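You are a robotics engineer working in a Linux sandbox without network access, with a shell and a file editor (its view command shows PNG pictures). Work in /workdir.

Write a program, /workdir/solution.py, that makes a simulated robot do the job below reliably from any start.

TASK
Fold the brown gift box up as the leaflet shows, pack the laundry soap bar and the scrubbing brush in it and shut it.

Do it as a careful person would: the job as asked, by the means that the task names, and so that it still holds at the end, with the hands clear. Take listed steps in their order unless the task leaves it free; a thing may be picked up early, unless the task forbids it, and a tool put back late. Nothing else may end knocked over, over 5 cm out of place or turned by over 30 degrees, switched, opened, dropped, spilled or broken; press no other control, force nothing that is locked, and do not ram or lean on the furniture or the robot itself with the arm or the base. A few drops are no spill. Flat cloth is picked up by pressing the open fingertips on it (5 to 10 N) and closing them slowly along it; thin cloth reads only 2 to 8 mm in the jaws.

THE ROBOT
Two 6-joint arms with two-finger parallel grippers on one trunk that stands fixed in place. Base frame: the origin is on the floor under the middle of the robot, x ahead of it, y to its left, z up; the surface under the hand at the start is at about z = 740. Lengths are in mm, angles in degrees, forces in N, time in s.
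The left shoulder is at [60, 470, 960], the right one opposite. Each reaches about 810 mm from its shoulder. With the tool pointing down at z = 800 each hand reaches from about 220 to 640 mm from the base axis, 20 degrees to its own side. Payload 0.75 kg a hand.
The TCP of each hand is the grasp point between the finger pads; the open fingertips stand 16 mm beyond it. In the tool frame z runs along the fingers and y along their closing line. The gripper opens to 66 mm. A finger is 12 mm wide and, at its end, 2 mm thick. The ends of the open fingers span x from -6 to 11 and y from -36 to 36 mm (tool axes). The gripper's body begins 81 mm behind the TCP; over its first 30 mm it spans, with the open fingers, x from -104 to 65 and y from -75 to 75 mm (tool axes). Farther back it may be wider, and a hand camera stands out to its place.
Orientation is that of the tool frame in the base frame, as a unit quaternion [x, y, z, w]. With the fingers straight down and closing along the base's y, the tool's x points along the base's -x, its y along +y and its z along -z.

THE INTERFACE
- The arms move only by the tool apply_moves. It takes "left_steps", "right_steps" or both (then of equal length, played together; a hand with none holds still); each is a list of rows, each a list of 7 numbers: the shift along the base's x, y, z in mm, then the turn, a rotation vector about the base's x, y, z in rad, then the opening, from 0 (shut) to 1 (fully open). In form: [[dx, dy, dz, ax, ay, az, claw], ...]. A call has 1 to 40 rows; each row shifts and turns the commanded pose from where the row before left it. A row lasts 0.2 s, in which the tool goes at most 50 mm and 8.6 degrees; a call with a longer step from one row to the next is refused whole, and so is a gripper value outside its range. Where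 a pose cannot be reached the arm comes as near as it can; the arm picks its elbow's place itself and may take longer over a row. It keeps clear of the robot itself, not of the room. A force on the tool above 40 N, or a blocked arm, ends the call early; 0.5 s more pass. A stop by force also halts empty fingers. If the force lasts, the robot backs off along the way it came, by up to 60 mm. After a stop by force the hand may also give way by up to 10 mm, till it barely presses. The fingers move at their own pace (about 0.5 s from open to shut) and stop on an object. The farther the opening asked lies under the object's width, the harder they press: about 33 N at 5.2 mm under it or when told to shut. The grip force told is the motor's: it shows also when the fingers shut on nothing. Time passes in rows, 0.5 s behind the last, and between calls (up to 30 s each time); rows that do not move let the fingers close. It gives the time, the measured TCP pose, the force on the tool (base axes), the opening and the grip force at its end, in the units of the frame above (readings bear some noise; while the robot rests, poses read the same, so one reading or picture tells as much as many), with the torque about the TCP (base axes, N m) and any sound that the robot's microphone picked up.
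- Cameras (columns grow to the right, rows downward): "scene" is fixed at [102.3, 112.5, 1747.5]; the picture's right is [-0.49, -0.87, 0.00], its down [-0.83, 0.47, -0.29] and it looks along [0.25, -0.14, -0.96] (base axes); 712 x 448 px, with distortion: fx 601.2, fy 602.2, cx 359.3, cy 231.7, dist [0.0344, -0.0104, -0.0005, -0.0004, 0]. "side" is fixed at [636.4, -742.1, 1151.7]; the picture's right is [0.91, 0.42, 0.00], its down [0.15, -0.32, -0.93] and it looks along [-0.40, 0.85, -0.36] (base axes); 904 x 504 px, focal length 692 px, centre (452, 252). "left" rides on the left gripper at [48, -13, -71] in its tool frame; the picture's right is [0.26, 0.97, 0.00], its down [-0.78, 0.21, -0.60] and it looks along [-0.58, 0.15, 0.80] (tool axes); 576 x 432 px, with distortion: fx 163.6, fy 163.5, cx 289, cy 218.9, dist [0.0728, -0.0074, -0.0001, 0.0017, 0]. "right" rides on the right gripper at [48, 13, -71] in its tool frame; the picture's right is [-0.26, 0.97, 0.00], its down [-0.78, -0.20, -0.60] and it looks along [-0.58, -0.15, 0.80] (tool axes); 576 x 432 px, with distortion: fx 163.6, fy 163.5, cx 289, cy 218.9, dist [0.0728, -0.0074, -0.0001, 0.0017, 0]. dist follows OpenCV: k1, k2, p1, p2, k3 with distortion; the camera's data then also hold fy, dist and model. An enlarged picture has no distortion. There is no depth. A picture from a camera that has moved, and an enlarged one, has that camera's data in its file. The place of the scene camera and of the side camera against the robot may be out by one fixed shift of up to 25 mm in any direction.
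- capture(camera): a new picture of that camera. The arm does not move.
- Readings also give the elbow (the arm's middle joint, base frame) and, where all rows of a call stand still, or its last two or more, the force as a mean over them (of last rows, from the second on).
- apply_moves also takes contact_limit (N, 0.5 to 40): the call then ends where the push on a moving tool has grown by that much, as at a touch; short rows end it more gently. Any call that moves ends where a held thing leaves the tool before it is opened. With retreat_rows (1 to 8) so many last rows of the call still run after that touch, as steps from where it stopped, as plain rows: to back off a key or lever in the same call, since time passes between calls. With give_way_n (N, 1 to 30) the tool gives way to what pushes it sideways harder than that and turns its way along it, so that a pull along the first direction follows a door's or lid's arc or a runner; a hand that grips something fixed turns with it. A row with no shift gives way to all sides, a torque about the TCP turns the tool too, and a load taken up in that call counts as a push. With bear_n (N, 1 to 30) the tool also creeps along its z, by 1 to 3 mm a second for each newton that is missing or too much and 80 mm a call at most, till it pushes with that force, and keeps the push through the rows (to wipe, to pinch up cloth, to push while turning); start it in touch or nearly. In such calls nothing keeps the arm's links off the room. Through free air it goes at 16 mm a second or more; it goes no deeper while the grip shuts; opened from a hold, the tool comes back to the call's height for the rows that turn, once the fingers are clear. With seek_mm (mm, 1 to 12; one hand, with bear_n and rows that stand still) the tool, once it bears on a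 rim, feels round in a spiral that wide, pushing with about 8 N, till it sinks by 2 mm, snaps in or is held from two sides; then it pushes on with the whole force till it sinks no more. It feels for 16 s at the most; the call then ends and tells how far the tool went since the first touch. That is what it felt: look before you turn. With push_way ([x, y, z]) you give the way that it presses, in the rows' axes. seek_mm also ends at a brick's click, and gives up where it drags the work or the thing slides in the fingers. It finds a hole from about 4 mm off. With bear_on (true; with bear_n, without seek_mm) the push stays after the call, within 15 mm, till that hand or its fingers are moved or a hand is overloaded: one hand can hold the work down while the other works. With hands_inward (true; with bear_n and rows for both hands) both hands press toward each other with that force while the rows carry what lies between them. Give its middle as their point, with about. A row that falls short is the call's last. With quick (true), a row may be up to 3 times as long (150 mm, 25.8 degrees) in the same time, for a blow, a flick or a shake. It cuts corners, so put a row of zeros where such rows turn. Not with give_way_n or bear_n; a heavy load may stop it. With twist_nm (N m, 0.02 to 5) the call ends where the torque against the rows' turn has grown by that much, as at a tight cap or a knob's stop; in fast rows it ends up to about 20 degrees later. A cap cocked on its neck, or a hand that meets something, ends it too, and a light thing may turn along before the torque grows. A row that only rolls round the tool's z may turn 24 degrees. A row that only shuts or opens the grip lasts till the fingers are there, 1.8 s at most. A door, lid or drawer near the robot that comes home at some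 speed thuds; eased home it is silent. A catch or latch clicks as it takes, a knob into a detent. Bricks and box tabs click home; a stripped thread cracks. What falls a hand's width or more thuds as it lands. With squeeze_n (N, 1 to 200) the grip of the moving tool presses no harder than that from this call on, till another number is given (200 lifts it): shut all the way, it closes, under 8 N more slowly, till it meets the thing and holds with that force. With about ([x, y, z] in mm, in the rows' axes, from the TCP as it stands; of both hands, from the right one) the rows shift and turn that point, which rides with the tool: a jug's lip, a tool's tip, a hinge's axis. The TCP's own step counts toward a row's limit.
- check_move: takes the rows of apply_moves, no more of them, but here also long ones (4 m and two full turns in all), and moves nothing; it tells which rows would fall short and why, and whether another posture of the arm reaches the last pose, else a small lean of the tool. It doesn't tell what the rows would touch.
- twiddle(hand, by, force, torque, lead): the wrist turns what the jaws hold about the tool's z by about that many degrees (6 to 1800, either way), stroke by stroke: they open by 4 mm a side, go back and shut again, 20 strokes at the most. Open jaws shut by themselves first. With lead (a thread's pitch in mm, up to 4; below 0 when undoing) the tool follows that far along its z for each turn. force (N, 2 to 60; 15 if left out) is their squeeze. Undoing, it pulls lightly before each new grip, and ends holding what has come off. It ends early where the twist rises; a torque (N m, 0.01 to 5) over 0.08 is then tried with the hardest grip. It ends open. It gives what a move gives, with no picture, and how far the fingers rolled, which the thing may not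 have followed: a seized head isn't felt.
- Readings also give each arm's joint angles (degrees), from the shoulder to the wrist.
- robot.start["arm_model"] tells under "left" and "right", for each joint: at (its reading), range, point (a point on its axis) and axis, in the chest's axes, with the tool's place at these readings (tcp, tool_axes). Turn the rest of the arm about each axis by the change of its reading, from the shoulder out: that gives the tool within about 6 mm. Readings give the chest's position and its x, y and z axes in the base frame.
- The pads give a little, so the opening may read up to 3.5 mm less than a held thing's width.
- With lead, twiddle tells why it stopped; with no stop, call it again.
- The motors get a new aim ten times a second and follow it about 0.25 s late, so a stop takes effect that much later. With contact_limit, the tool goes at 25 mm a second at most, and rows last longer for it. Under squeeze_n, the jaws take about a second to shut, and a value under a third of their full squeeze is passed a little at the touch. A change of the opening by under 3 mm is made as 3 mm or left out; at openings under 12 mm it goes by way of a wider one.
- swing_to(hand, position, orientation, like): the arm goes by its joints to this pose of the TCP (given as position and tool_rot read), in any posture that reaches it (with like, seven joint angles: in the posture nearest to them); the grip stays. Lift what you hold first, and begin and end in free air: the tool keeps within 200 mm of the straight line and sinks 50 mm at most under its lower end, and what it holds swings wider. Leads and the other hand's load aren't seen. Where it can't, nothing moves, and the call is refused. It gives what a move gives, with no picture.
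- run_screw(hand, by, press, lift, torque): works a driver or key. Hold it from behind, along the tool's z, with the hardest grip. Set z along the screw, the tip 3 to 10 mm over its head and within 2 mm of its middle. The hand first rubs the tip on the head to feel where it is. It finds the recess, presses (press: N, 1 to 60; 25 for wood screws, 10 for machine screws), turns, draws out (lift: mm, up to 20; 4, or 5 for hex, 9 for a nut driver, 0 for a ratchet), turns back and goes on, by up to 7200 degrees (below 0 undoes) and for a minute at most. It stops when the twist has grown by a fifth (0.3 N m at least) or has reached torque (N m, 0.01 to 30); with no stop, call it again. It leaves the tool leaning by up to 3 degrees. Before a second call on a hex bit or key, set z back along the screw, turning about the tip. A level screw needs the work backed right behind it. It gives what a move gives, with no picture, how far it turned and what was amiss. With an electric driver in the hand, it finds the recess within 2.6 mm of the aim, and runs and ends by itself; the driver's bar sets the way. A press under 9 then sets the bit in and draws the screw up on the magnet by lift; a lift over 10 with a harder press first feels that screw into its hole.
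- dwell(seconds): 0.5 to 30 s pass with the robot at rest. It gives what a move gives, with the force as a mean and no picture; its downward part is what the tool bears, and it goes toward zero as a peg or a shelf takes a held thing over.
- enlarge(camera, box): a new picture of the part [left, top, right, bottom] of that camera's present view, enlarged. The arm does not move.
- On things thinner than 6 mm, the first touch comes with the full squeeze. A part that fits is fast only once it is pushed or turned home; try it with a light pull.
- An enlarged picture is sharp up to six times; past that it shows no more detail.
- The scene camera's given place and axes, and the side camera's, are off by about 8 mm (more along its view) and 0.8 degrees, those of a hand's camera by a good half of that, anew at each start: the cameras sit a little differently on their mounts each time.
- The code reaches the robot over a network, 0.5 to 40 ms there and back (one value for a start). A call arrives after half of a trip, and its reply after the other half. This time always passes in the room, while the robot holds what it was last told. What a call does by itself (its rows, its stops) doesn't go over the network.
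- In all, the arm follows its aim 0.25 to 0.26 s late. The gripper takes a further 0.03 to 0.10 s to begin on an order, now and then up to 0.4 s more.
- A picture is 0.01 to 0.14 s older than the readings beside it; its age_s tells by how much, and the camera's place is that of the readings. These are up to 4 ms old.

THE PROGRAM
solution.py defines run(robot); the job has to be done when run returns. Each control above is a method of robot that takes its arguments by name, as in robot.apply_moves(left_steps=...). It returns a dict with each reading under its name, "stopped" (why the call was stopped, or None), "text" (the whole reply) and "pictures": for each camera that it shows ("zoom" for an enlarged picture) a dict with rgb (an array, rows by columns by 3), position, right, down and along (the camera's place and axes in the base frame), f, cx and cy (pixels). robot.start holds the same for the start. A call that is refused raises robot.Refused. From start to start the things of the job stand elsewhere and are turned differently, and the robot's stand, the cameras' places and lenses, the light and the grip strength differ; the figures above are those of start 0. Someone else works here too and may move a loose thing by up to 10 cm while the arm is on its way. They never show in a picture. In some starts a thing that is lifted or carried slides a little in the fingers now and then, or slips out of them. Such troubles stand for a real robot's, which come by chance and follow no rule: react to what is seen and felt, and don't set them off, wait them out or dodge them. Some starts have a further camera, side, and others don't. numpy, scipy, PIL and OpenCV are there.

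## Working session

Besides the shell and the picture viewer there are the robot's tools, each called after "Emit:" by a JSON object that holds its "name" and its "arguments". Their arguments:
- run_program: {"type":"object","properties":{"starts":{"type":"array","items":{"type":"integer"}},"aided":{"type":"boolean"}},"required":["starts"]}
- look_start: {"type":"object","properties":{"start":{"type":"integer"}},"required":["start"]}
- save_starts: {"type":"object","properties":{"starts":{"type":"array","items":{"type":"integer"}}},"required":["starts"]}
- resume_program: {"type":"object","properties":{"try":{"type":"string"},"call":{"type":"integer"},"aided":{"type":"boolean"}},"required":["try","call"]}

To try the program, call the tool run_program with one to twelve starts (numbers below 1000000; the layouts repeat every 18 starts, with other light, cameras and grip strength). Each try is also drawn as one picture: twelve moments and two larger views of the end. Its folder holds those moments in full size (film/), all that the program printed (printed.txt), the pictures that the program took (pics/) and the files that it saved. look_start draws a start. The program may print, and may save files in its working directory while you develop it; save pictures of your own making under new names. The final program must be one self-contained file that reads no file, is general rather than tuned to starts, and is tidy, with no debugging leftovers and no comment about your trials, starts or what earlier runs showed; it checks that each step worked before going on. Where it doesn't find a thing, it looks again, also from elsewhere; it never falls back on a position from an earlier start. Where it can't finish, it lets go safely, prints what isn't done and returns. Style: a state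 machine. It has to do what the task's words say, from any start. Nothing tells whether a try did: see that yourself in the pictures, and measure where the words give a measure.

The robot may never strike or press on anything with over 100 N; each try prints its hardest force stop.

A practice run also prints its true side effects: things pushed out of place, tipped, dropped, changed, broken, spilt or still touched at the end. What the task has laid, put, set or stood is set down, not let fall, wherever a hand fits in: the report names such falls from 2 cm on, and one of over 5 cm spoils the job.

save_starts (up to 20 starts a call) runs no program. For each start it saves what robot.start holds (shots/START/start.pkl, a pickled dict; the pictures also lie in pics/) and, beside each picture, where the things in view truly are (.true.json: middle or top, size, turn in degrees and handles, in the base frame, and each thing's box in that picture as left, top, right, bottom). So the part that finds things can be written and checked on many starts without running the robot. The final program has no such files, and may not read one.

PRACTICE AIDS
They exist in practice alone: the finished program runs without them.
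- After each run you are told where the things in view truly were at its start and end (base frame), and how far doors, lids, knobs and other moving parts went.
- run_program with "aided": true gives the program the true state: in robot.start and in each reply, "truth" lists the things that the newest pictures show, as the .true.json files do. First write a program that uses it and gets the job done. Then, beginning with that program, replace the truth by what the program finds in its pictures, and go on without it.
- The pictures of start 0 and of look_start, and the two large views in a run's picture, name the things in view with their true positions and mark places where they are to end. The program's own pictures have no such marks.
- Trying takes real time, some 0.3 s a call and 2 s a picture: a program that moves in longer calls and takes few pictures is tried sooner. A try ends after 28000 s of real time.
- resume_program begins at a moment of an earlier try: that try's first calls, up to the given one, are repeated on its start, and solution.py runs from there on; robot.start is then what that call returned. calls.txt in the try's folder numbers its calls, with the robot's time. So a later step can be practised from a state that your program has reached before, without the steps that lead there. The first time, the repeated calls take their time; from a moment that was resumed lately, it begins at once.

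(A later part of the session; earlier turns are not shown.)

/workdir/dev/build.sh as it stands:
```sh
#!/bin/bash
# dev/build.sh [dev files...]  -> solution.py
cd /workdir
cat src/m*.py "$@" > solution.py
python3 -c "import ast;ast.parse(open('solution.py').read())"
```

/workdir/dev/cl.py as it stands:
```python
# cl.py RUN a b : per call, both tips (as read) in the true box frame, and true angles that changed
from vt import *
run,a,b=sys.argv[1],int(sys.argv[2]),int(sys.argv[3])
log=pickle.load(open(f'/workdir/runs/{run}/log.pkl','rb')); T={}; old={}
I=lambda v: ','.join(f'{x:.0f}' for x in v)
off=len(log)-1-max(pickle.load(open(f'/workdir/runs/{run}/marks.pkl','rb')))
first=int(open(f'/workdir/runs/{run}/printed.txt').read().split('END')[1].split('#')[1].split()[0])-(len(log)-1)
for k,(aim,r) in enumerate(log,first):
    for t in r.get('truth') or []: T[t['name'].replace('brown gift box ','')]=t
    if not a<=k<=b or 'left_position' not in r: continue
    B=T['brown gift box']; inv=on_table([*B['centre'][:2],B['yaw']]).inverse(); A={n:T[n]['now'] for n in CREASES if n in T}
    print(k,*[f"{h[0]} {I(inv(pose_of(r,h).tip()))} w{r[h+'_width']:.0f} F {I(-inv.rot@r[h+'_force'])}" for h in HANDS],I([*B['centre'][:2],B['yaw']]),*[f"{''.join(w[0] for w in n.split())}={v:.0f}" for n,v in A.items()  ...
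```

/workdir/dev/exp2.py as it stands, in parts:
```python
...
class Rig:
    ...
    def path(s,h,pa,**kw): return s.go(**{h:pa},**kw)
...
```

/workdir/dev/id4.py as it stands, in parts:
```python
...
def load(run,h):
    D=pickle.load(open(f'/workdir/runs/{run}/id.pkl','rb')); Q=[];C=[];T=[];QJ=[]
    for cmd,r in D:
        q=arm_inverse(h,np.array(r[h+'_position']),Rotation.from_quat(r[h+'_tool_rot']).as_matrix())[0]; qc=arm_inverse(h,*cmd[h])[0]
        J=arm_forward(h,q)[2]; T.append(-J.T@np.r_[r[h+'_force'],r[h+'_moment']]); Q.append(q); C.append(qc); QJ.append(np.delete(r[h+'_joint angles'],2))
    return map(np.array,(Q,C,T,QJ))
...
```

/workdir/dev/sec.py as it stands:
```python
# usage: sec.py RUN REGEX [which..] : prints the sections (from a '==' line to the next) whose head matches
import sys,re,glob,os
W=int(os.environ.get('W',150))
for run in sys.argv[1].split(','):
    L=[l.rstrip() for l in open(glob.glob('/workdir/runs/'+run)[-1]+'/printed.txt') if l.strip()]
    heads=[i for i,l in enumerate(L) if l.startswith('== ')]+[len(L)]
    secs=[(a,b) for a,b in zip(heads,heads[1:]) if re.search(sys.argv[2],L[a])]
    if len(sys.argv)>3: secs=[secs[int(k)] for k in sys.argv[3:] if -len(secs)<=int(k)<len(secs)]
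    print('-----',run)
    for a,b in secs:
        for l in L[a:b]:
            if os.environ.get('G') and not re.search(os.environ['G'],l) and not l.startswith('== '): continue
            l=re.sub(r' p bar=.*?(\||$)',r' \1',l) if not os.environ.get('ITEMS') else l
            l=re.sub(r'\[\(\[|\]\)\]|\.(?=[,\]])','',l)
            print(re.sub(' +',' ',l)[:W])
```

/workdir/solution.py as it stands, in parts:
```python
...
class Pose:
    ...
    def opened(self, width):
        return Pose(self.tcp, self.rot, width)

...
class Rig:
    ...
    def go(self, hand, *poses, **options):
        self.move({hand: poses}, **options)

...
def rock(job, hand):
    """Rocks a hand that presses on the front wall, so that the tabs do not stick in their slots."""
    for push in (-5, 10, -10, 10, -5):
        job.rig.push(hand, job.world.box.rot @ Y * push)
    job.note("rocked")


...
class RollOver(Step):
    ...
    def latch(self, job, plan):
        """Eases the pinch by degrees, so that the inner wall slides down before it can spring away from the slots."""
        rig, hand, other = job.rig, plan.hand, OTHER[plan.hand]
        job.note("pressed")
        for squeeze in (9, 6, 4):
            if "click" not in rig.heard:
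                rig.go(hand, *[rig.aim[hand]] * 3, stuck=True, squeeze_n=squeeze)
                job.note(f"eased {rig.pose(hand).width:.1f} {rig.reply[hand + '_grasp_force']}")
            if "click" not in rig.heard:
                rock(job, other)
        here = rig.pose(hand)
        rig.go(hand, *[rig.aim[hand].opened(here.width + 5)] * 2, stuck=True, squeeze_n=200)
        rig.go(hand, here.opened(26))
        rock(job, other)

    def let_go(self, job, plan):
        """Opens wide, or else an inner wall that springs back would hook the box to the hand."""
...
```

```bash
cd /workdir && W=135 python3 dev/sec.py 080_start91 . | cut -c1-135 | head -50; grep -n "stop" runs/080_start91/calls.txt | cut -c1-200 | tail -3
```

```text
----- 080_start91
== Move to 423,-31,-21 cpu 19
== Carry box right cost 0.1 z 0,2,-10 tip -93,0,37
 glance err 10,-2,0 wt+25 iw-21
 carried tip -103,45,38 F 0,-1,-2 A -90,457,307 F -3,1,-1 t=680 #478 (414,-28,-22^1) fw=51 wt=21 iw=70 ls=89 lfe=88 lbe=89 rs=91 rfe=88
 done t=684 #483 (414,-29,-22) fw=51 wt=21 iw=70 ls=89 lfe=88 lbe=89 rs=91 rfe=88 rbe=92 | err 10,-1,0 wt+20 iw-17
== RollOver inner wall right cost 1.7 z -1,5,-8 tip 28,-125,72 anchor 25,120,3 2,-1,-10
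 glance err 9,-1,0 wt+20 iw-17
 glance err 7,-2,0 wt+18 iw-16
 lag -0,-3,-2 tip 25,-104,54 F 2,5,-3 A 28,120,6 F 1,-2,-19 t=696 #492 (416,-31,-22) fw=64 iw=72
 lag -1,-2,-1 tip 26,-78,45 F 2,7,-3 A 28,120,6 F 1,-3,-22 t=697 #493 (416,-31,-22) fw=89 iw=71 rfe=90
 lag 1,-0,1 tip 25,-80,44 F 3,6,-2 A 28,120,6 F 1,-2,-20 t=698 #494 (416,-31,-22) fw=87 wt=22 iw=75
 lag 2,-1,3 tip 25,-79,40 F 3,5,-2 A 28,120,6 F 1,-2,-20 t=698 #495 (416,-31,-22) wt=26 iw=87
 lag 3,1,3 tip 27,-82,35 F 4,6,-2 A 28,120,6 F 1,-2,-21 t=699 #496 (416,-31,-22) fw=83 wt=30 iw=100
 lag 0,2,2 tip 31,-82,29 F 4,6,-1 A 28,120,6 F 1,-2,-21 t=701 #497 (416,-31,-22) fw=86 wt=31 iw=109
 lag -1,3,1 tip 32,-85,20 F 0,-3,-4 A 28,120,6 F 2,-3,-21 t=702 #498 (416,-31,-22) fw=89 wt=34 iw=119
 lag -1,4,1 tip 33,-90,13 F -5,-11,4 A 28,120,6 F 1,-3,-22 t=703 #499 (416,-31,-22^1) fw=90 wt=39 iw=128 bw=0.8
 pinch 8.3 tip 32,-79,12 F -2,-8,-0 A 28,119,6 F 1,-3,-21 t=705 #501 (414,-33,-22^1) wt=58 iw=122
 glance err 7,3,-0 wt+10 iw-10
 pressed tip 37,-82,11 F -0,-0,0 A -71,-73,61 F 1,-1,-23 t=717 #511 (417,-36,-22^1) wt=60 iw=119 bw=-0.4 lfe=90
 eased 9.0 9.5 tip 37,-82,11 F 1,2,-0 A -71,-73,61 F 0,-1,-22 t=718 #512 (417,-36,-22^1) wt=61 iw=119
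 rocked tip 37,-83,11 F 1,2,-1 A -71,-72,59 F -2,1,-22 t=722 #517 (417,-36,-22^1) wt=79 iw=102
 NOTE heard: click, click
 eased 9.2 5.9 tip 37,-83,11 F 1,1,-1 A -71,-73,58 F -3,2,-21 t=723 #518 (417,-36,-22^2) wt=80 iw=101
 TROUBLE stopped in row 1 (left hand): the force on the tool passed its limit at 40 N (the readings are from after the t=729 #523 (412,
 done t=738 #531 (405,-43,-22) fw=90 wt=82 iw=97 ls=89 lfe=90? lbe=89 rs=91 rfe=90 rbe=92 | err 10,-1,1 wt+8 iw-7 rfe-4
== SeatTabs tabs right cost 0.0 z 0,0,-10 tip -25,-71,61
 glance err 10,-2,1 wt+8 iw-7 rfe-4
 pressed tip -24,-70,64 F 0,1,-24 A -261,389,320 F 0,0,4 t=748 #537 (406,-42,-22) fw=90 wt=84 iw=95
 rocked tip -24,-70,63 F 1,2,-21 A -261,389,320 F 1,-0,3 t=752 #542 (406,-42,-22) wt=89 iw=91
 done t=759 #547 (406,-42,-22) fw=90 wt=89 iw=91 ls=89 lfe=90? lbe=89 rs=91 rfe=90 rbe=92 | err 10,-2,1 rfe-5
The box is folded, packed and shut.
END t=759 #547 (406,-42,-22) fw=90 wt=89 iw=91 ls=89 lfe=90? lbe=89 rs=91 rfe=90 rbe=92 
```

```bash
cd /workdir/dev && timeout 100 python3 cl.py 080_start91 516 526 | cut -c1-150; grep -h -B1 -A3 "click, click" ../runs/07[3457]_*/printed.txt | grep -E "rocked|TROUBLE" | grep -E "\^([3-9]|[0-9][0-9])|TROUBLE" | cut -c1-140
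```

```text
516 l -78,-74,60 w0 F 1,2,-25 r 37,-79,12 w9 F 1,-1,-0 417,-36,-22 fw=90 wt=74 iw=106 bw=-2 l=-0 ls=90 lfe=90 lbe=89 llw=0 rs=91 rfe=90 rbe=92 rlw=0
517 l -77,-73,60 w0 F -2,1,-22 r 37,-79,12 w9 F 1,2,-1 417,-36,-22 wt=79 iw=102
518 l -78,-74,59 w0 F -3,2,-21 r 37,-79,12 w9 F 1,1,-1 417,-36,-22
519 l -78,-74,59 w0 F -2,2,-21 r 37,-79,12 w14 F 1,0,-1 417,-36,-22 iw=100
520 l -78,-74,59 w0 F -2,1,-22 r 37,-75,12 w26 F 3,6,-2 417,-36,-22
521 l -80,-69,52 w0 F 1,0,-1 r 38,-72,13 w26 F -1,-1,0 412,-38,-20 fw=90 wt=82 iw=97 bw=-0 ls=89
522 l -80,-69,52 w0 F 1,-1,-0 r 41,-76,24 w30 F -5,-8,3 412,-38,-20
523 l -80,-69,52 w0 F 0,-1,-0 r 42,-76,99 w30 F -0,-1,3 412,-38,-20
524 l -80,-69,52 w0 F 1,-1,0 r 46,-72,110 w44 F -4,-7,1 412,-38,-20
525 l -80,-69,52 w0 F 0,-1,-1 r 51,-72,218 w44 F -1,-2,2 412,-38,-20
526 l -73,-68,61 w14 F 0,-1,3 r 59,-63,220 w44 F -0,-1,3 405,-43,-22
   TROUBLE stopped in row 1 (left hand): the force on the tool passed its limit at 40 N (the readings are from after the  t=895 #670 (435,-6
   rocked tip 32,-91,20 F 4,4,-3 A -84,-81,47 F -2,12,-20 t=667 #482 (426,-64,-5^15) iw=99 bw=-2.6 l=-1.1 rfe=91
   rocked tip 32,-89,17 F 6,6,-6 A -78,-68,50 F 1,6,-23 t=640 #465 (427,-59,-1^10) fw=90 wt=92
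```

```bash
cd /workdir && cat > dev/g28.py <<'EOF'
import re,glob,pickle
out=[]
for f in sorted(glob.glob('/workdir/runs/07[3457]_*/printed.txt')):
    txt=open(f).read(); log=None
    for sec in txt.split('== SeatTabs')[1:]:
        sec=sec.split('\n==')[0].split('####')[0]
        m=re.search(r'pressed .* #(\d+)',sec)
        if not m: out.append('nopress'); continue
        log=log or pickle.load(open(f.replace('printed.txt','log.pkl'),'rb')); n=int(m[1])
        def g(k,name,key):
            v=[t[key] for t in log[k][1].get('truth') or [] if t['name']==name]; return f'{v[0]:.0f}' if v else '?'
        out.append(f"{f.split('/')[3][1:].replace('_start','/')} "+','.join(g(k,'brown gift box wall top','now') for k in (n-6,n,n+1,n+2,n+3,n+4,n+6))+' ^'+str(max(int(g(k,'brown gift box','tilt').replace('?','0')) for k in range(n,n+6)))+('T' if 'TROUBLE' in sec else ''))
for k in range(0,len(out),4): print(' | '.join(f'{o:32s}' for o in out[k:k+4]))
EOF
timeout 300 python3 dev/g28.py; grep -h -B3 "passed its limit" runs/07[3457]_*/printed.txt | cut -c1-150
```

```text
73/39 94,94,94,94,94,94,94 ^0    | 73/40 95,94,94,94,94,94,94 ^0    | nopress                          | 73/41 94,94,94,94,94,94,94 ^2   
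73/43 94,94,94,94,94,94,94 ^0    | 73/44 79,90,91,91,92,92,92 ^0    | 73/47 94,94,95,94,94,94,94 ^9    | 73/48 94,94,94,94,94,94,94 ^0   
73/49 95,94,94,94,94,94,94 ^0    | 73/50 94,94,94,94,94,94,94 ^0    | 73/53 94,94,94,94,94,94,94 ^0    | 73/54 88,90,90,90,90,90,90 ^0   
74/36 70,70,70,70,70,70,70 ^1    | 74/36 94,94,94,94,94,94,94 ^2    | 74/38 95,94,94,94,94,94,94 ^0    | 74/40 87,89,90,90,90,90,90 ^0   
74/49 89,90,90,90,91,91,91 ^0    | 74/52 93,93,93,93,93,93,93 ^0    | 74/55 70,70,70,70,70,69,70 ^2    | 74/63 95,94,94,94,94,94,94 ^1   
75/56 95,95,95,94,94,94,94 ^0    | 75/57 95,95,95,95,95,95,95 ^1    | 75/58 90,90,92,92,92,92,92 ^1    | 75/59 92,92,92,92,92,92,92 ^0   
75/60 88,90,91,93,93,93,93 ^2    | 75/61 94,94,94,94,94,94,94 ^1    | 75/62 95,95,95,94,95,94,94 ^0    | 75/63 80,83,89,90,91,91,91 ^0   
75/64 95,95,95,95,95,94,94 ^0    | 75/65 95,95,95,94,95,94,94 ^7    | 75/67 88,90,91,91,91,91,91 ^0    | 75/73 91,91,91,91,91,91,91 ^0   
77/63 94,94,94,94,94,94,94 ^2    | 77/66 94,95,95,94,95,94,94 ^0    | 77/68 94,94,94,94,94,94,94 ^2    | 77/69 94,94,94,94,94,94,94 ^0   
77/70 95,94,94,94,94,94,94 ^0    | 77/71 95,95,95,95,95,95,95 ^4    | 77/72 94,94,94,94,94,94,94 ^0    | 77/74 95,95,95,94,94,94,94 ^0   
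77/81 94,94,94,94,94,94,94 ^0    | 77/85 95,95,95,94,94,94,94 ^0   
   pressed tip 34,-80,13 F -3,-2,-1 A -70,-70,62 F 0,1,-26 t=889 #664 (443,-60,-1) wt=77 iw=103
   NOTE heard: click, click
   eased 8.9 9.6 tip 34,-80,14 F -1,-2,-2 A -70,-70,61 F -1,2,-23 t=890 #665 (443,-60,-1^1) wt=83 iw=97 bw=-0.8
   TROUBLE stopped in row 1 (left hand): the force on the tool passed its limit at 40 N (the readings are from after the  t=895 #670 (435,-60,4) wt=91
Not done: roll the front wall over the ears and lock its tabs; fold the lid's wings and flap; raise the back wall; pack the soap bar and the brush; sh
--
   bent 58.0 tip -0,-192,21 F -1,3,-27 A -228,325,308 F 0,0,2 t=442 #320 (365,22,-26) wt=6.9 iw=13
   bent 57.7 tip -0,-190,27 F -0,0,-26 A -228,325,308 F -0,0,3 t=443 #321 (365,22,-26) wt=8.7 iw=19
   bent 57.4 tip -0,-187,33 F -1,-2,-26 A -228,325,308 F 1,0,2 t=444 #322 (365,22,-26) iw=25
   TROUBLE stopped in row 1 (right hand): the force on the tool passed its limit at 46 N (the readings are from after the t=445 #323 (365,21,-26) wt=0
--
   lag 8,4,4 tip 106,238,24 F -6,8,4 A -71,245,3 F 5,1,-22 t=979 #723 (548,-114,45) rlw=58
   lag 2,-2,4 tip 101,238,32 F -7,9,4 A -71,245,3 F 9,2,-26 t=980 #724 (548,-114,45^2) rlw=65
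   lag 0,-3,4 tip 90,238,35 F -7,7,4 A -71,245,3 F 7,1,-21 t=981 #725 (548,-114,45^2) rlw=85
   TROUBLE stopped in row 2 (right hand): the force on the tool passed its limit at 40 N (the readings are from after the t=982 #726 (545,-124,50) rlw
--
   bent 54.6 tip -133,210,18 F 1,0,-27 A 145,-415,308 F -3,-3,-1 t=666 #506 (374,24,-27) llw=23
   bent 46.6 tip -132,210,21 F 2,1,-28 A 145,-415,308 F -3,-3,-2 t=668 #507 (374,24,-27) llw=28
   bent 46.4 tip -129,210,26 F 1,1,-26 A 145,-415,308 F -3,-3,-2 t=669 #508 (374,24,-27) llw=34
   TROUBLE stopped in row 2 (left hand): the force on the tool passed its limit at 47 N (the readings are from after the  t=670 #509 (374,24,-27) llw=
--
   bent 56.8 tip 14,-191,21 F -0,0,-26 A -245,309,309 F 1,0,4 t=517 #386 (388,28,-27) wt=3.0 iw=27
   bent 56.8 tip 14,-188,27 F -1,-0,-25 A -245,309,309 F 1,1,4 t=518 #387 (388,28,-27) wt=5.7 iw=32
   bent 56.1 tip 14,-186,32 F -1,-1,-27 A -245,309,309 F -0,1,3 t=520 #388 (389,27,-27) iw=38
   TROUBLE stopped in row 2 (right hand): the force on the tool passed its limit at 48 N (the readings are from after the t=521 #389 (388,26,-27) wt=0
--
   lag -6,-5,-2 tip 30,-95,26 F -5,-1,-3 A -0,99,6 F 0,-3,-23 t=670 #518 (388,60,126) 
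   lag -7,-3,-3 tip 29,-95,20 F -5,-2,-3 A -0,99,6 F 0,-2,-23 t=671 #519 (388,60,126) 
   lag -7,-2,-4 tip 28,-95,18 F -5,-0,-2 A -0,99,6 F -0,-3,-23 t=672 #520 (388,60,126) 
   TROUBLE stopped in row 1 (right hand): the force on the tool passed its limit at 40 N (the readings are from after the t=675 #523 (390,61,125) fw=5
--
   lag 1,-2,7 tip -85,50,40 F -1,2,-8 A 45,56,4 F -3,-2,-24 t=248 #200 (373,-25,-42) ls=129
   lag 4,-4,10 tip -77,50,32 F 1,2,-6 A 45,56,4 F -4,-3,-25 t=249 #201 (373,-25,-42) ls=141
   lag 6,-7,12 tip -70,51,23 F 8,-1,-8 A 45,56,4 F -3,-0,-22 t=250 #202 (373,-25,-42) ls=145 lfe=-29 lbe=-28
   TROUBLE stopped in row 2 (left hand): the force on the tool passed its limit at 40 N (the readings are from after the  t=252 #203 (375,-27,-42) ls=
```

```bash
cd /workdir && python3 - <<'EOF'
import sys; sys.path.insert(0,'/workdir/dev'); from ed import *
sub(K,"""        rig.go(hand, here.opened(26))
        rock(job, other)
""","""        rig.go(hand, here.opened(26))
        if "click" not in rig.heard:
            rock(job, other)
""")
EOF
dev/build.sh dev/harness.py && python3 -c "import ast;ast.parse(open('solution.py').read())"; df -h /workdir | tail -1
```

```text
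/dev/vda        252G  5.3G   76G   7% /
```

Emit:
{"name": "run_program", "arguments": {"starts": [74,86,91,72,76,77,78,83,87,89,99,80], "aided": true}}

```text
start 74: the program ran to its end; ended at 1262 s after 891 calls; force stops 0; side effects: none; picture: runs/081_start74/film.png
truly, at the start (base frame, mm): brown gift box middle [441.0, 229.0, 741.0], turned 59.0 degrees; laundry soap bar middle [592.0, -75.0, 754.0], turned 164.0 degrees; brown gift box inside top [439.0, 230.0, 743.0], turned 59.0 degrees; scrubbing brush middle [432.0, -23.0, 755.0], turned -107.0 degrees; brown gift box right back ear middle [414.0, 385.0, 741.0], turned to 0.0 degrees (shut 90.0, open 0.0); brown gift box back wall middle [350.0, 283.0, 741.0], turned to -0.0 degrees (shut 90.0, open 0.0); brown gift box right side middle [503.0, 332.0, 741.0], turned to -0.0 degrees (shut 90.0, open 0.0); leaflet middle [576.0, 490.0, 873.0], turned -43.0 degrees; brown gift box left front ear middle [467.0, 74.0, 741.0], turned to -0.0 degrees (shut 90.0, open 0.0); brown gift box lid middle [265.0, 335.0, 741.0], turned to 0.0 degrees (shut 90.0, open 0.0); brown gift box right lid wing middle [318.0, 430.0, 741.0], turned to 0.0 degrees (shut 90.0, open 0.0); brown gift box right front ear middle [590.0, 280.0, 741.0], turned to -0.0 degrees (shut 90.0, open 0.0); brown gift box front wall middle [531.0, 175.0, 741.0], turned to -0.0 degrees (shut 90.0, open 0.0); brown gift box left side middle [379.0, 126.0, 741.0], turned to 0.0 degrees (shut 90.0, open 0.0); brown gift box left back ear middle [291.0, 179.0, 741.0], turned to 0.0 degrees (shut 90.0, open 0.0); brown gift box wall top middle [558.0, 159.0, 741.0], turned to -0.0 degrees (shut 90.0, open 0.0)
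truly, at the end (base frame, mm): brown gift box middle [412.0, 37.0, 741.0], turned -20.0 degrees; laundry soap bar middle [451.0, 34.0, 757.0], turned -111.0 degrees; scrubbing brush middle [381.0, 53.0, 758.0], turned -109.0 degrees; brown gift box wall top middle [387.0, -32.0, 798.0], turned to 90.7 degrees (shut 90.0, open 0.0); brown gift box left back ear middle [379.0, 127.0, 770.0], turned to 89.5 degrees (shut 90.0, open 0.0); brown gift box left lid wing middle [333.0, 71.0, 773.0], turned to 91.3 degrees (shut 90.0, open 0.0); brown gift box left side middle [326.0, 68.0, 770.0], turned to 90.1 degrees (shut 90.0, open 0.0); brown gift box left front ear middle [329.0, -11.0, 770.0], turned to 89.6 degrees (shut 90.0, open 0.0); brown gift box front wall middle [386.0, -35.0, 770.0], turned to 89.5 degrees (shut 90.0, open 0.0); brown gift box inner wall middle [388.0, -28.0, 770.0], turned to 88.6 degrees (shut 90.0, open 0.0); brown gift box lid flap middle [390.0, -24.0, 768.0], turned to 85.1 degrees (shut 90.0, open 0.0); brown gift box lid middle [415.0, 44.0, 795.0], turned to 94.7 degrees (shut 90.0, open 0.0); brown gift box right front ear middle [445.0, -53.0, 770.0], turned to 89.6 degrees (shut 90.0, open 0.0); brown gift box back wall middle [439.0, 110.0, 770.0], turned to 87.9 degrees (shut 90.0, open 0.0); brown gift box right back ear middle [496.0, 85.0, 770.0], turned to 89.5 degrees (shut 90.0, open 0.0); brown gift box right lid wing middle [494.0, 12.0, 773.0], turned to 93.9 degrees (shut 90.0, open 0.0)
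truly, parts that move: brown gift box right back ear turns from 90 (shut) to 0 (open) degrees: 0 at the start, -78.1 to 172 on the way, 89.5 at the end; brown gift box back wall turns from 90 (shut) to 0 (open) degrees: -0 at the start, -0.1 to 90.4 on the way, 87.9 at the end; brown gift box right side turns from 90 (shut) to 0 (open) degrees: -0 at the start, -0 to 161.1 on the way, 90.3 at the end; brown gift box left front ear turns from 90 (shut) to 0 (open) degrees: -0 at the start, -70.3 to 172 on the way, 89.6 at the end; brown gift box lid turns from 90 (shut) to 0 (open) degrees: 0 at the start, -0.6 to 94.7 on the way, 94.7 at the end; brown gift box right lid wing turns from 90 (shut) to 0 (open) degrees: 0 at the start, 0 to 172 on the way, 93.9 at the end; brown gift box right front ear turns from 90 (shut) to 0 (open) degrees: -0 at the start, -78.1 to 172 on the way, 89.6 at the end; brown gift box front wall turns from 90 (shut) to 0 (open) degrees: -0 at the start, -1.9 to 90.6 on the way, 89.5 at the end

start 86: the program ran to its end; ended at 1119 s after 862 calls; force stops 0; side effects: none; picture: runs/081_start86/film.png
truly, at the start (base frame, mm): brown gift box middle [313.0, 175.0, 741.0], turned 18.0 degrees; laundry soap bar middle [611.0, -104.0, 754.0], turned 79.0 degrees; brown gift box inside top [313.0, 177.0, 743.0], turned 18.0 degrees; scrubbing brush middle [538.0, 77.0, 755.0], turned 39.0 degrees; brown gift box right back ear middle [396.0, 310.0, 741.0], turned to 0.0 degrees (shut 90.0, open 0.0); brown gift box right side middle [428.0, 212.0, 741.0], turned to -0.0 degrees (shut 90.0, open 0.0); brown gift box back wall middle [281.0, 275.0, 741.0], turned to -0.0 degrees (shut 90.0, open 0.0); brown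 gift box right lid wing middle [352.0, 407.0, 741.0], turned to 0.0 degrees (shut 90.0, open 0.0); brown gift box right front ear middle [459.0, 115.0, 741.0], turned to -0.0 degrees (shut 90.0, open 0.0); brown gift box lid middle [250.0, 371.0, 741.0], turned to 0.0 degrees (shut 90.0, open 0.0); brown gift box front wall middle [346.0, 75.0, 741.0], turned to -0.0 degrees (shut 90.0, open 0.0); leaflet middle [460.0, 537.0, 873.0], turned -45.0 degrees; brown gift box left back ear middle [167.0, 236.0, 741.0], turned to 0.0 degrees (shut 90.0, open 0.0); brown gift box wall top middle [356.0, 45.0, 741.0], turned to -0.0 degrees (shut 90.0, open 0.0); brown gift box left side middle [199.0, 138.0, 741.0], turned to 0.0 degrees (shut 90.0, open 0.0); brown gift box inner wall middle [365.0, 15.0, 741.0], turned to -0.0 degrees (shut 90.0, open 0.0)
truly, at the end (base frame, mm): brown gift box middle [404.0, 31.0, 741.0], turned 171.0 degrees; laundry soap bar middle [375.0, 31.0, 757.0], turned 81.0 degrees; brown gift box inside top [404.0, 29.0, 743.0], turned 171.0 degrees; scrubbing brush middle [440.0, 18.0, 758.0], turned 82.0 degrees; brown gift box right back ear middle [332.0, -33.0, 770.0], turned to 89.5 degrees (shut 90.0, open 0.0); brown gift box right front ear middle [354.0, 112.0, 770.0], turned to 89.6 degrees (shut 90.0, open 0.0); brown gift box back wall middle [393.0, -46.0, 770.0], turned to 88.0 degrees (shut 90.0, open 0.0); brown gift box wall top middle [415.0, 103.0, 799.0], turned to 87.6 degrees (shut 90.0, open 0.0); brown gift box lid middle [403.0, 24.0, 795.0], turned to 94.7 degrees (shut 90.0, open 0.0); brown gift box right side middle [314.0, 44.0, 770.0], turned to 89.7 degrees (shut 90.0, open 0.0); brown gift box right lid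 wing middle [318.0, 39.0, 773.0], turned to 90.9 degrees (shut 90.0, open 0.0); brown gift box front wall middle [416.0, 106.0, 770.0], turned to 89.5 degrees (shut 90.0, open 0.0); brown gift box inner wall middle [415.0, 99.0, 771.0], turned to 91.7 degrees (shut 90.0, open 0.0); brown gift box lid flap middle [414.0, 95.0, 768.0], turned to 85.2 degrees (shut 90.0, open 0.0); brown gift box left back ear middle [454.0, -51.0, 769.0], turned to 90.0 degrees (shut 90.0, open 0.0); brown gift box left front ear middle [476.0, 94.0, 769.0], turned to 89.6 degrees (shut 90.0, open 0.0)
truly, parts that move: brown gift box right back ear turns from 90 (shut) to 0 (open) degrees: 0 at the start, -25.6 to 172 on the way, 89.5 at the end; brown gift box right side turns from 90 (shut) to 0 (open) degrees: -0 at the start, -0 to 148.4 on the way, 89.7 at the end; brown gift box back wall turns from 90 (shut) to 0 (open) degrees: -0 at the start, -9.6 to 90.5 on the way, 88 at the end; brown gift box right lid wing turns from 90 (shut) to 0 (open) degrees: 0 at the start, 0 to 172 on the way, 90.9 at the end; brown gift box right front ear turns from 90 (shut) to 0 (open) degrees: -0 at the start, -25.5 to 172 on the way, 89.6 at the end; brown gift box lid turns from 90 (shut) to 0 (open) degrees: 0 at the start, -2.7 to 94.7 on the way, 94.7 at the end; brown gift box front wall turns from 90 (shut) to 0 (open) degrees: -0 at the start, -0.1 to 90.7 on the way, 89.5 at the end; brown gift box left back ear turns from 90 (shut) to 0 (open) degrees: 0 at the start, -72.4 to 172 on the way, 90 at the end

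start 91: the program ran to its end; ended at 678 s after 483 calls; force stops 0; side effects: none; picture: runs/081_start91/film.png
truly, at the start (base frame, mm): brown gift box middle [353.0, 105.0, 741.0], turned 32.0 degrees; laundry soap bar middle [486.0, -139.0, 754.0], turned 98.0 degrees; brown gift box inside top [352.0, 107.0, 743.0], turned 32.0 degrees; scrubbing brush middle [595.0, -108.0, 755.0], turned -58.0 degrees; brown gift box back wall middle [297.0, 195.0, 741.0], turned to -0.0 degrees (shut 90.0, open 0.0); brown gift box left back ear middle [196.0, 129.0, 741.0], turned to 0.0 degrees (shut 90.0, open 0.0); brown gift box right back ear middle [400.0, 256.0, 741.0], turned to 0.0 degrees (shut 90.0, open 0.0); brown gift box lid middle [244.0, 280.0, 741.0], turned to 0.0 degrees (shut 90.0, open 0.0); brown gift box left side middle [251.0, 42.0, 741.0], turned to -0.0 degrees (shut 90.0, open 0.0); brown gift box right side middle [455.0, 169.0, 741.0], turned to -0.0 degrees (shut 90.0, open 0.0); brown gift box left lid wing middle [150.0, 225.0, 741.0], turned to 0.0 degrees (shut 90.0, open 0.0); brown gift box front wall middle [408.0, 16.0, 741.0], turned to -0.0 degrees (shut 90.0, open 0.0); brown gift box right lid wing middle [334.0, 340.0, 741.0], turned to 0.0 degrees (shut 90.0, open 0.0); brown gift box wall top middle [425.0, -11.0, 741.0], turned to -0.0 degrees (shut 90.0, open 0.0); brown gift box left front ear middle [305.0, -45.0, 741.0], turned to -0.0 degrees (shut 90.0, open 0.0); brown gift box right front ear middle [509.0, 82.0, 741.0], turned to -0.0 degrees (shut 90.0, open 0.0)
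truly, at the end (base frame, mm): brown gift box middle [474.0, 58.0, 742.0], turned 153.0 degrees; laundry soap bar middle [678.0, -254.0, 754.0], turned 18.0 degrees; brown gift box inside top [473.0, 57.0, 743.0], turned 153.0 degrees; scrubbing brush middle [551.0, -254.0, 755.0], turned -127.0 degrees; brown gift box right side middle [392.0, 100.0, 770.0], turned to 89.2 degrees (shut 90.0, open 0.0); brown gift box lid middle [382.0, -125.0, 742.0], turned to -0.0 degrees (shut 90.0, open 0.0); brown gift box right front ear middle [451.0, 152.0, 770.0], turned to 90.1 degrees (shut 90.0, open 0.0); brown gift box right lid wing middle [283.0, -79.0, 742.0], turned to 0.3 degrees (shut 90.0, open 0.0); brown gift box lid flap middle [339.0, -210.0, 741.0], turned to -0.0 degrees (shut 90.0, open 0.0); brown gift box right back ear middle [386.0, 23.0, 770.0], turned to 94.5 degrees (shut 90.0, open 0.0); brown gift box back wall middle [426.0, -36.0, 742.0], turned to 0.0 degrees (shut 90.0, open 0.0); brown gift box left back ear middle [499.0, -35.0, 772.0], turned to 92.9 degrees (shut 90.0, open 0.0); brown gift box inner wall middle [539.0, 188.0, 802.0], turned to 10.5 degrees (shut 90.0, open 0.0); brown gift box left lid wing middle [477.0, -177.0, 742.0], turned to 0.8 degrees (shut 90.0, open 0.0); brown gift box wall top middle [530.0, 170.0, 778.0], turned to 1.4 degrees (shut 90.0, open 0.0); brown gift box front wall middle [518.0, 147.0, 759.0], turned to 37.4 degrees (shut 90.0, open 0.0)
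truly, parts that move: brown gift box back wall turns from 90 (shut) to 0 (open) degrees: -0 at the start, -1.1 to 2.5 on the way, 0 at the end; brown gift box left back ear turns from 90 (shut) to 0 (open) degrees: 0 at the start, -29.4 to 172 on the way, 92.9 at the end; brown gift box right back ear turns from 90 (shut) to 0 (open) degrees: 0 at the start, -71.4 to 172 on the way, 94.5 at the end; brown gift box lid turns from 90 (shut) to 0 (open) degrees: 0 at the start, -0.3 to 0.2 on the way, -0 at the end; brown gift box left side turns from 90 (shut) to 0 (open) degrees: -0 at the start, -0 to 149.3 on the way, 86.4 at the end; brown gift box right side turns from 90 (shut) to 0 (open) degrees: -0 at the start, -0 to 160.6 on the way, 89.2 at the end; brown gift box left lid wing turns from 90 (shut) to 0 (open) degrees: 0 at the start, 0 to 0.8 on the way, 0.8 at the end; brown gift box front wall turns from 90 (shut) to 0 (open) degrees: -0 at the start, -0.1 to 81.4 on the way, 37.4 at the end

start 72: the program ran to its end; ended at 1065 s after 779 calls; force stops 0; side effects: none; picture: runs/081_start72/film.png
truly, at the start (base frame, mm): brown gift box middle [335.0, 76.0, 741.0], turned -25.0 degrees; laundry soap bar middle [299.0, -271.0, 754.0], turned 88.0 degrees; brown gift box inside top [335.0, 78.0, 743.0], turned -25.0 degrees; scrubbing brush middle [428.0, -247.0, 755.0], turned -18.0 degrees; brown gift box back wall middle [380.0, 172.0, 741.0], turned to -0.0 degrees (shut 90.0, open 0.0); brown gift box front wall middle [290.0, -19.0, 741.0], turned to -0.0 degrees (shut 90.0, open 0.0); brown gift box right side middle [443.0, 25.0, 741.0], turned to -0.0 degrees (shut 90.0, open 0.0); brown gift box left side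 middle [226.0, 128.0, 741.0], turned to -0.0 degrees (shut 90.0, open 0.0); brown gift box wall top middle [276.0, -48.0, 741.0], turned to -0.0 degrees (shut 90.0, open 0.0); brown gift box right back ear middle [487.0, 118.0, 741.0], turned to 0.0 degrees (shut 90.0, open 0.0); brown gift box right front ear middle [399.0, -68.0, 741.0], turned to -0.0 degrees (shut 90.0, open 0.0); brown gift box left back ear middle [270.0, 220.0, 741.0], turned to 0.0 degrees (shut 90.0, open 0.0); brown gift box left front ear middle [182.0, 35.0, 741.0], turned to -0.0 degrees (shut 90.0, open 0.0); brown gift box inner wall middle [263.0, -76.0, 741.0], turned to -0.0 degrees (shut 90.0, open 0.0); brown gift box lid middle [422.0, 262.0, 741.0], turned to 0.0 degrees (shut 90.0, open 0.0); brown gift box right lid wing middle [522.0, 219.0, 741.0], turned to 0.0 degrees (shut 90.0, open 0.0)
truly, at the end (base frame, mm): brown gift box middle [324.0, -29.0, 741.0], turned -27.0 degrees; laundry soap bar middle [354.0, -34.0, 757.0], turned -116.0 degrees; brown gift box inside top [324.0, -27.0, 743.0], turned -27.0 degrees; scrubbing brush middle [296.0, 1.0, 758.0], turned 63.0 degrees; brown gift box wall top middle [290.0, -94.0, 798.0], turned to 91.2 degrees (shut 90.0, open 0.0); brown gift box left back ear middle [302.0, 65.0, 769.0], turned to 89.5 degrees (shut 90.0, open 0.0); brown gift box left lid wing middle [249.0, 14.0, 773.0], turned to 93.1 degrees (shut 90.0, open 0.0); brown gift box left side middle [243.0, 13.0, 770.0], turned to 91.0 degrees (shut 90.0, open 0.0); brown gift box front wall middle [288.0, -97.0, 770.0], turned to 89.5 degrees (shut 90.0, open 0.0); brown gift box inner wall middle [292.0, -91.0, 770.0], turned to 88.1 degrees (shut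 90.0, open 0.0); brown gift box left front ear middle [235.0, -66.0, 769.0], turned to 89.6 degrees (shut 90.0, open 0.0); brown gift box lid flap middle [294.0, -87.0, 768.0], turned to 85.1 degrees (shut 90.0, open 0.0); brown gift box lid middle [327.0, -23.0, 795.0], turned to 94.7 degrees (shut 90.0, open 0.0); brown gift box right front ear middle [345.0, -123.0, 770.0], turned to 89.6 degrees (shut 90.0, open 0.0); brown gift box back wall middle [359.0, 40.0, 770.0], turned to 87.9 degrees (shut 90.0, open 0.0); brown gift box right back ear middle [412.0, 8.0, 770.0], turned to 89.5 degrees (shut 90.0, open 0.0)
truly, parts that move: brown gift box back wall turns from 90 (shut) to 0 (open) degrees: -0 at the start, -1.4 to 90.4 on the way, 87.9 at the end; brown gift box front wall turns from 90 (shut) to 0 (open) degrees: -0 at the start, -0 to 90.6 on the way, 89.5 at the end; brown gift box right side turns from 90 (shut) to 0 (open) degrees: -0 at the start, -0 to 159.3 on the way, 89.8 at the end; brown gift box left side turns from 90 (shut) to 0 (open) degrees: -0 at the start, -0 to 161.1 on the way, 91 at the end; brown gift box wall top turns from 90 (shut) to 0 (open) degrees: -0 at the start, -0.1 to 97.4 on the way, 91.2 at the end; brown gift box right back ear turns from 90 (shut) to 0 (open) degrees: 0 at the start, -72.4 to 172 on the way, 89.5 at the end; brown gift box right front ear turns from 90 (shut) to 0 (open) degrees: -0 at the start, -65.6 to 172 on the way, 89.6 at the end; brown gift box left back ear turns from 90 (shut) to 0 (open) degrees: 0 at the start, -77.9 to 171.5 on the way, 89.5 at the end

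start 76: the program ran to its end; ended at 1052 s after 794 calls; force stops 0; side effects: none; picture: runs/081_start76/film.png
truly, at the start (base frame, mm): brown gift box middle [490.0, 21.0, 741.0], turned 4.0 degrees; laundry soap bar middle [438.0, -277.0, 754.0], turned -160.0 degrees; brown gift box inside top [490.0, 23.0, 743.0], turned 4.0 degrees; scrubbing brush middle [594.0, -252.0, 755.0], turned 152.0 degrees; brown gift box left back ear middle [363.0, 115.0, 741.0], turned to 0.0 degrees (shut 90.0, open 0.0); brown gift box left side middle [370.0, 13.0, 741.0], turned to 0.0 degrees (shut 90.0, open 0.0); brown gift box left lid wing middle [367.0, 222.0, 741.0], turned to 0.0 degrees (shut 90.0, open 0.0); brown gift box back wall middle [483.0, 126.0, 741.0], turned to -0.0 degrees (shut 90.0, open 0.0); brown gift box left front ear middle [378.0, -90.0, 741.0], turned to -0.0 degrees (shut 90.0, open 0.0); brown gift box lid middle [476.0, 226.0, 741.0], turned to 0.0 degrees (shut 90.0, open 0.0); brown gift box inner wall middle [502.0, -147.0, 741.0], turned to -0.0 degrees (shut 90.0, open 0.0); brown gift box wall top middle [500.0, -116.0, 741.0], turned to -0.0 degrees (shut 90.0, open 0.0); brown gift box front wall middle [498.0, -84.0, 741.0], turned to -0.0 degrees (shut 90.0, open 0.0); brown gift box right back ear middle [603.0, 132.0, 741.0], turned to 0.0 degrees (shut 90.0, open 0.0); brown gift box lid flap middle [469.0, 321.0, 741.0], turned to 0.0 degrees (shut 90.0, open 0.0); brown gift box right side middle [610.0, 29.0, 741.0], turned to -0.0 degrees (shut 90.0, open 0.0)
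truly, at the end (base frame, mm): brown gift box middle [476.0, 25.0, 741.0], turned -10.0 degrees; laundry soap bar middle [513.0, 28.0, 757.0], turned -100.0 degrees; brown gift box inside top [476.0, 26.0, 743.0], turned -10.0 degrees; scrubbing brush middle [446.0, 42.0, 758.0], turned -100.0 degrees; brown gift box left back ear middle [428.0, 108.0, 770.0], turned to 89.5 degrees (shut 90.0, open 0.0); brown gift box wall top middle [463.0, -48.0, 798.0], turned to 93.8 degrees (shut 90.0, open 0.0); brown gift box left front ear middle [402.0, -37.0, 770.0], turned to 89.6 degrees (shut 90.0, open 0.0); brown gift box left lid wing middle [392.0, 44.0, 773.0], turned to 93.1 degrees (shut 90.0, open 0.0); brown gift box left side middle [386.0, 40.0, 770.0], turned to 90.2 degrees (shut 90.0, open 0.0); brown gift box front wall middle [462.0, -51.0, 770.0], turned to 89.5 degrees (shut 90.0, open 0.0); brown gift box inner wall middle [464.0, -44.0, 770.0], turned to 85.5 degrees (shut 90.0, open 0.0); brown gift box lid flap middle [464.0, -40.0, 768.0], turned to 85.1 degrees (shut 90.0, open 0.0); brown gift box lid middle [477.0, 31.0, 795.0], turned to 94.7 degrees (shut 90.0, open 0.0); brown gift box back wall middle [489.0, 101.0, 770.0], turned to 87.9 degrees (shut 90.0, open 0.0); brown gift box right front ear middle [524.0, -58.0, 769.0], turned to 89.6 degrees (shut 90.0, open 0.0); brown gift box right back ear middle [549.0, 86.0, 769.0], turned to 89.5 degrees (shut 90.0, open 0.0)
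truly, parts that move: brown gift box left back ear turns from 90 (shut) to 0 (open) degrees: 0 at the start, -78.1 to 172 on the way, 89.5 at the end; brown gift box left side turns from 90 (shut) to 0 (open) degrees: 0 at the start, 0 to 161.1 on the way, 90.2 at the end; brown gift box left lid wing turns from 90 (shut) to 0 (open) degrees: 0 at the start, 0 to 172 on the way, 93.1 at the end; brown gift box back wall turns from 90 (shut) to 0 (open) degrees: -0 at the start, -1.5 to 90.5 on the way, 87.9 at the end; brown gift box left front ear turns from 90 (shut) to 0 (open) degrees: -0 at the start, -78.2 to 172 on the way, 89.6 at the end; brown gift box lid turns from 90 (shut) to 0 (open) degrees: 0 at the start, -0.7 to 94.7 on the way, 94.7 at the end; brown gift box inner wall turns from 90 (shut) to 0 (open) degrees: -0 at the start, -0 to 109.4 on the way, 85.5 at the end; brown gift box wall top turns from 90 (shut) to 0 (open) degrees: -0 at the start, -0.7 to 97.5 on the way, 93.8 at the end

start 77: the program ran to its end; ended at 1002 s after 744 calls; force stops 1, the hardest at 46 N; side effects: none; picture: runs/081_start77/film.png
truly, at the start (base frame, mm): brown gift box middle [468.0, -27.0, 741.0], turned -5.0 degrees; laundry soap bar middle [328.0, -262.0, 754.0], turned -50.0 degrees; brown gift box inside top [468.0, -25.0, 743.0], turned -5.0 degrees; scrubbing brush middle [510.0, -340.0, 755.0], turned 28.0 degrees; brown gift box left back ear middle [357.0, 85.0, 741.0], turned to 0.0 degrees (shut 90.0, open 0.0); brown gift box left side middle [348.0, -17.0, 741.0], turned to 0.0 degrees (shut 90.0, open 0.0); brown gift box back wall middle [477.0, 78.0, 741.0], turned to -0.0 degrees (shut 90.0, open 0.0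); brown gift box left lid wing middle [377.0, 190.0, 741.0], turned to 0.0 degrees (shut 90.0, open 0.0); brown gift box left front ear middle [339.0, -119.0, 741.0], turned to -0.0 degrees (shut 90.0, open 0.0); brown gift box inner wall middle [453.0, -195.0, 741.0], turned to -0.0 degrees (shut 90.0, open 0.0); brown gift box wall top middle [456.0, -164.0, 741.0], turned to -0.0 degrees (shut 90.0, open 0.0); brown gift box lid middle [485.0, 177.0, 741.0], turned to 0.0 degrees (shut 90.0, open 0.0); brown gift box front wall middle [459.0, -132.0, 741.0], turned to -0.0 degrees (shut 90.0, open 0.0); brown gift box right back ear middle [596.0, 65.0, 741.0], turned to 0.0 degrees (shut 90.0, open 0.0); brown gift box right side middle [587.0, -37.0, 741.0], turned to -0.0 degrees (shut 90.0, open 0.0); brown gift box lid flap middle [493.0, 272.0, 741.0], turned to 0.0 degrees (shut 90.0, open 0.0)
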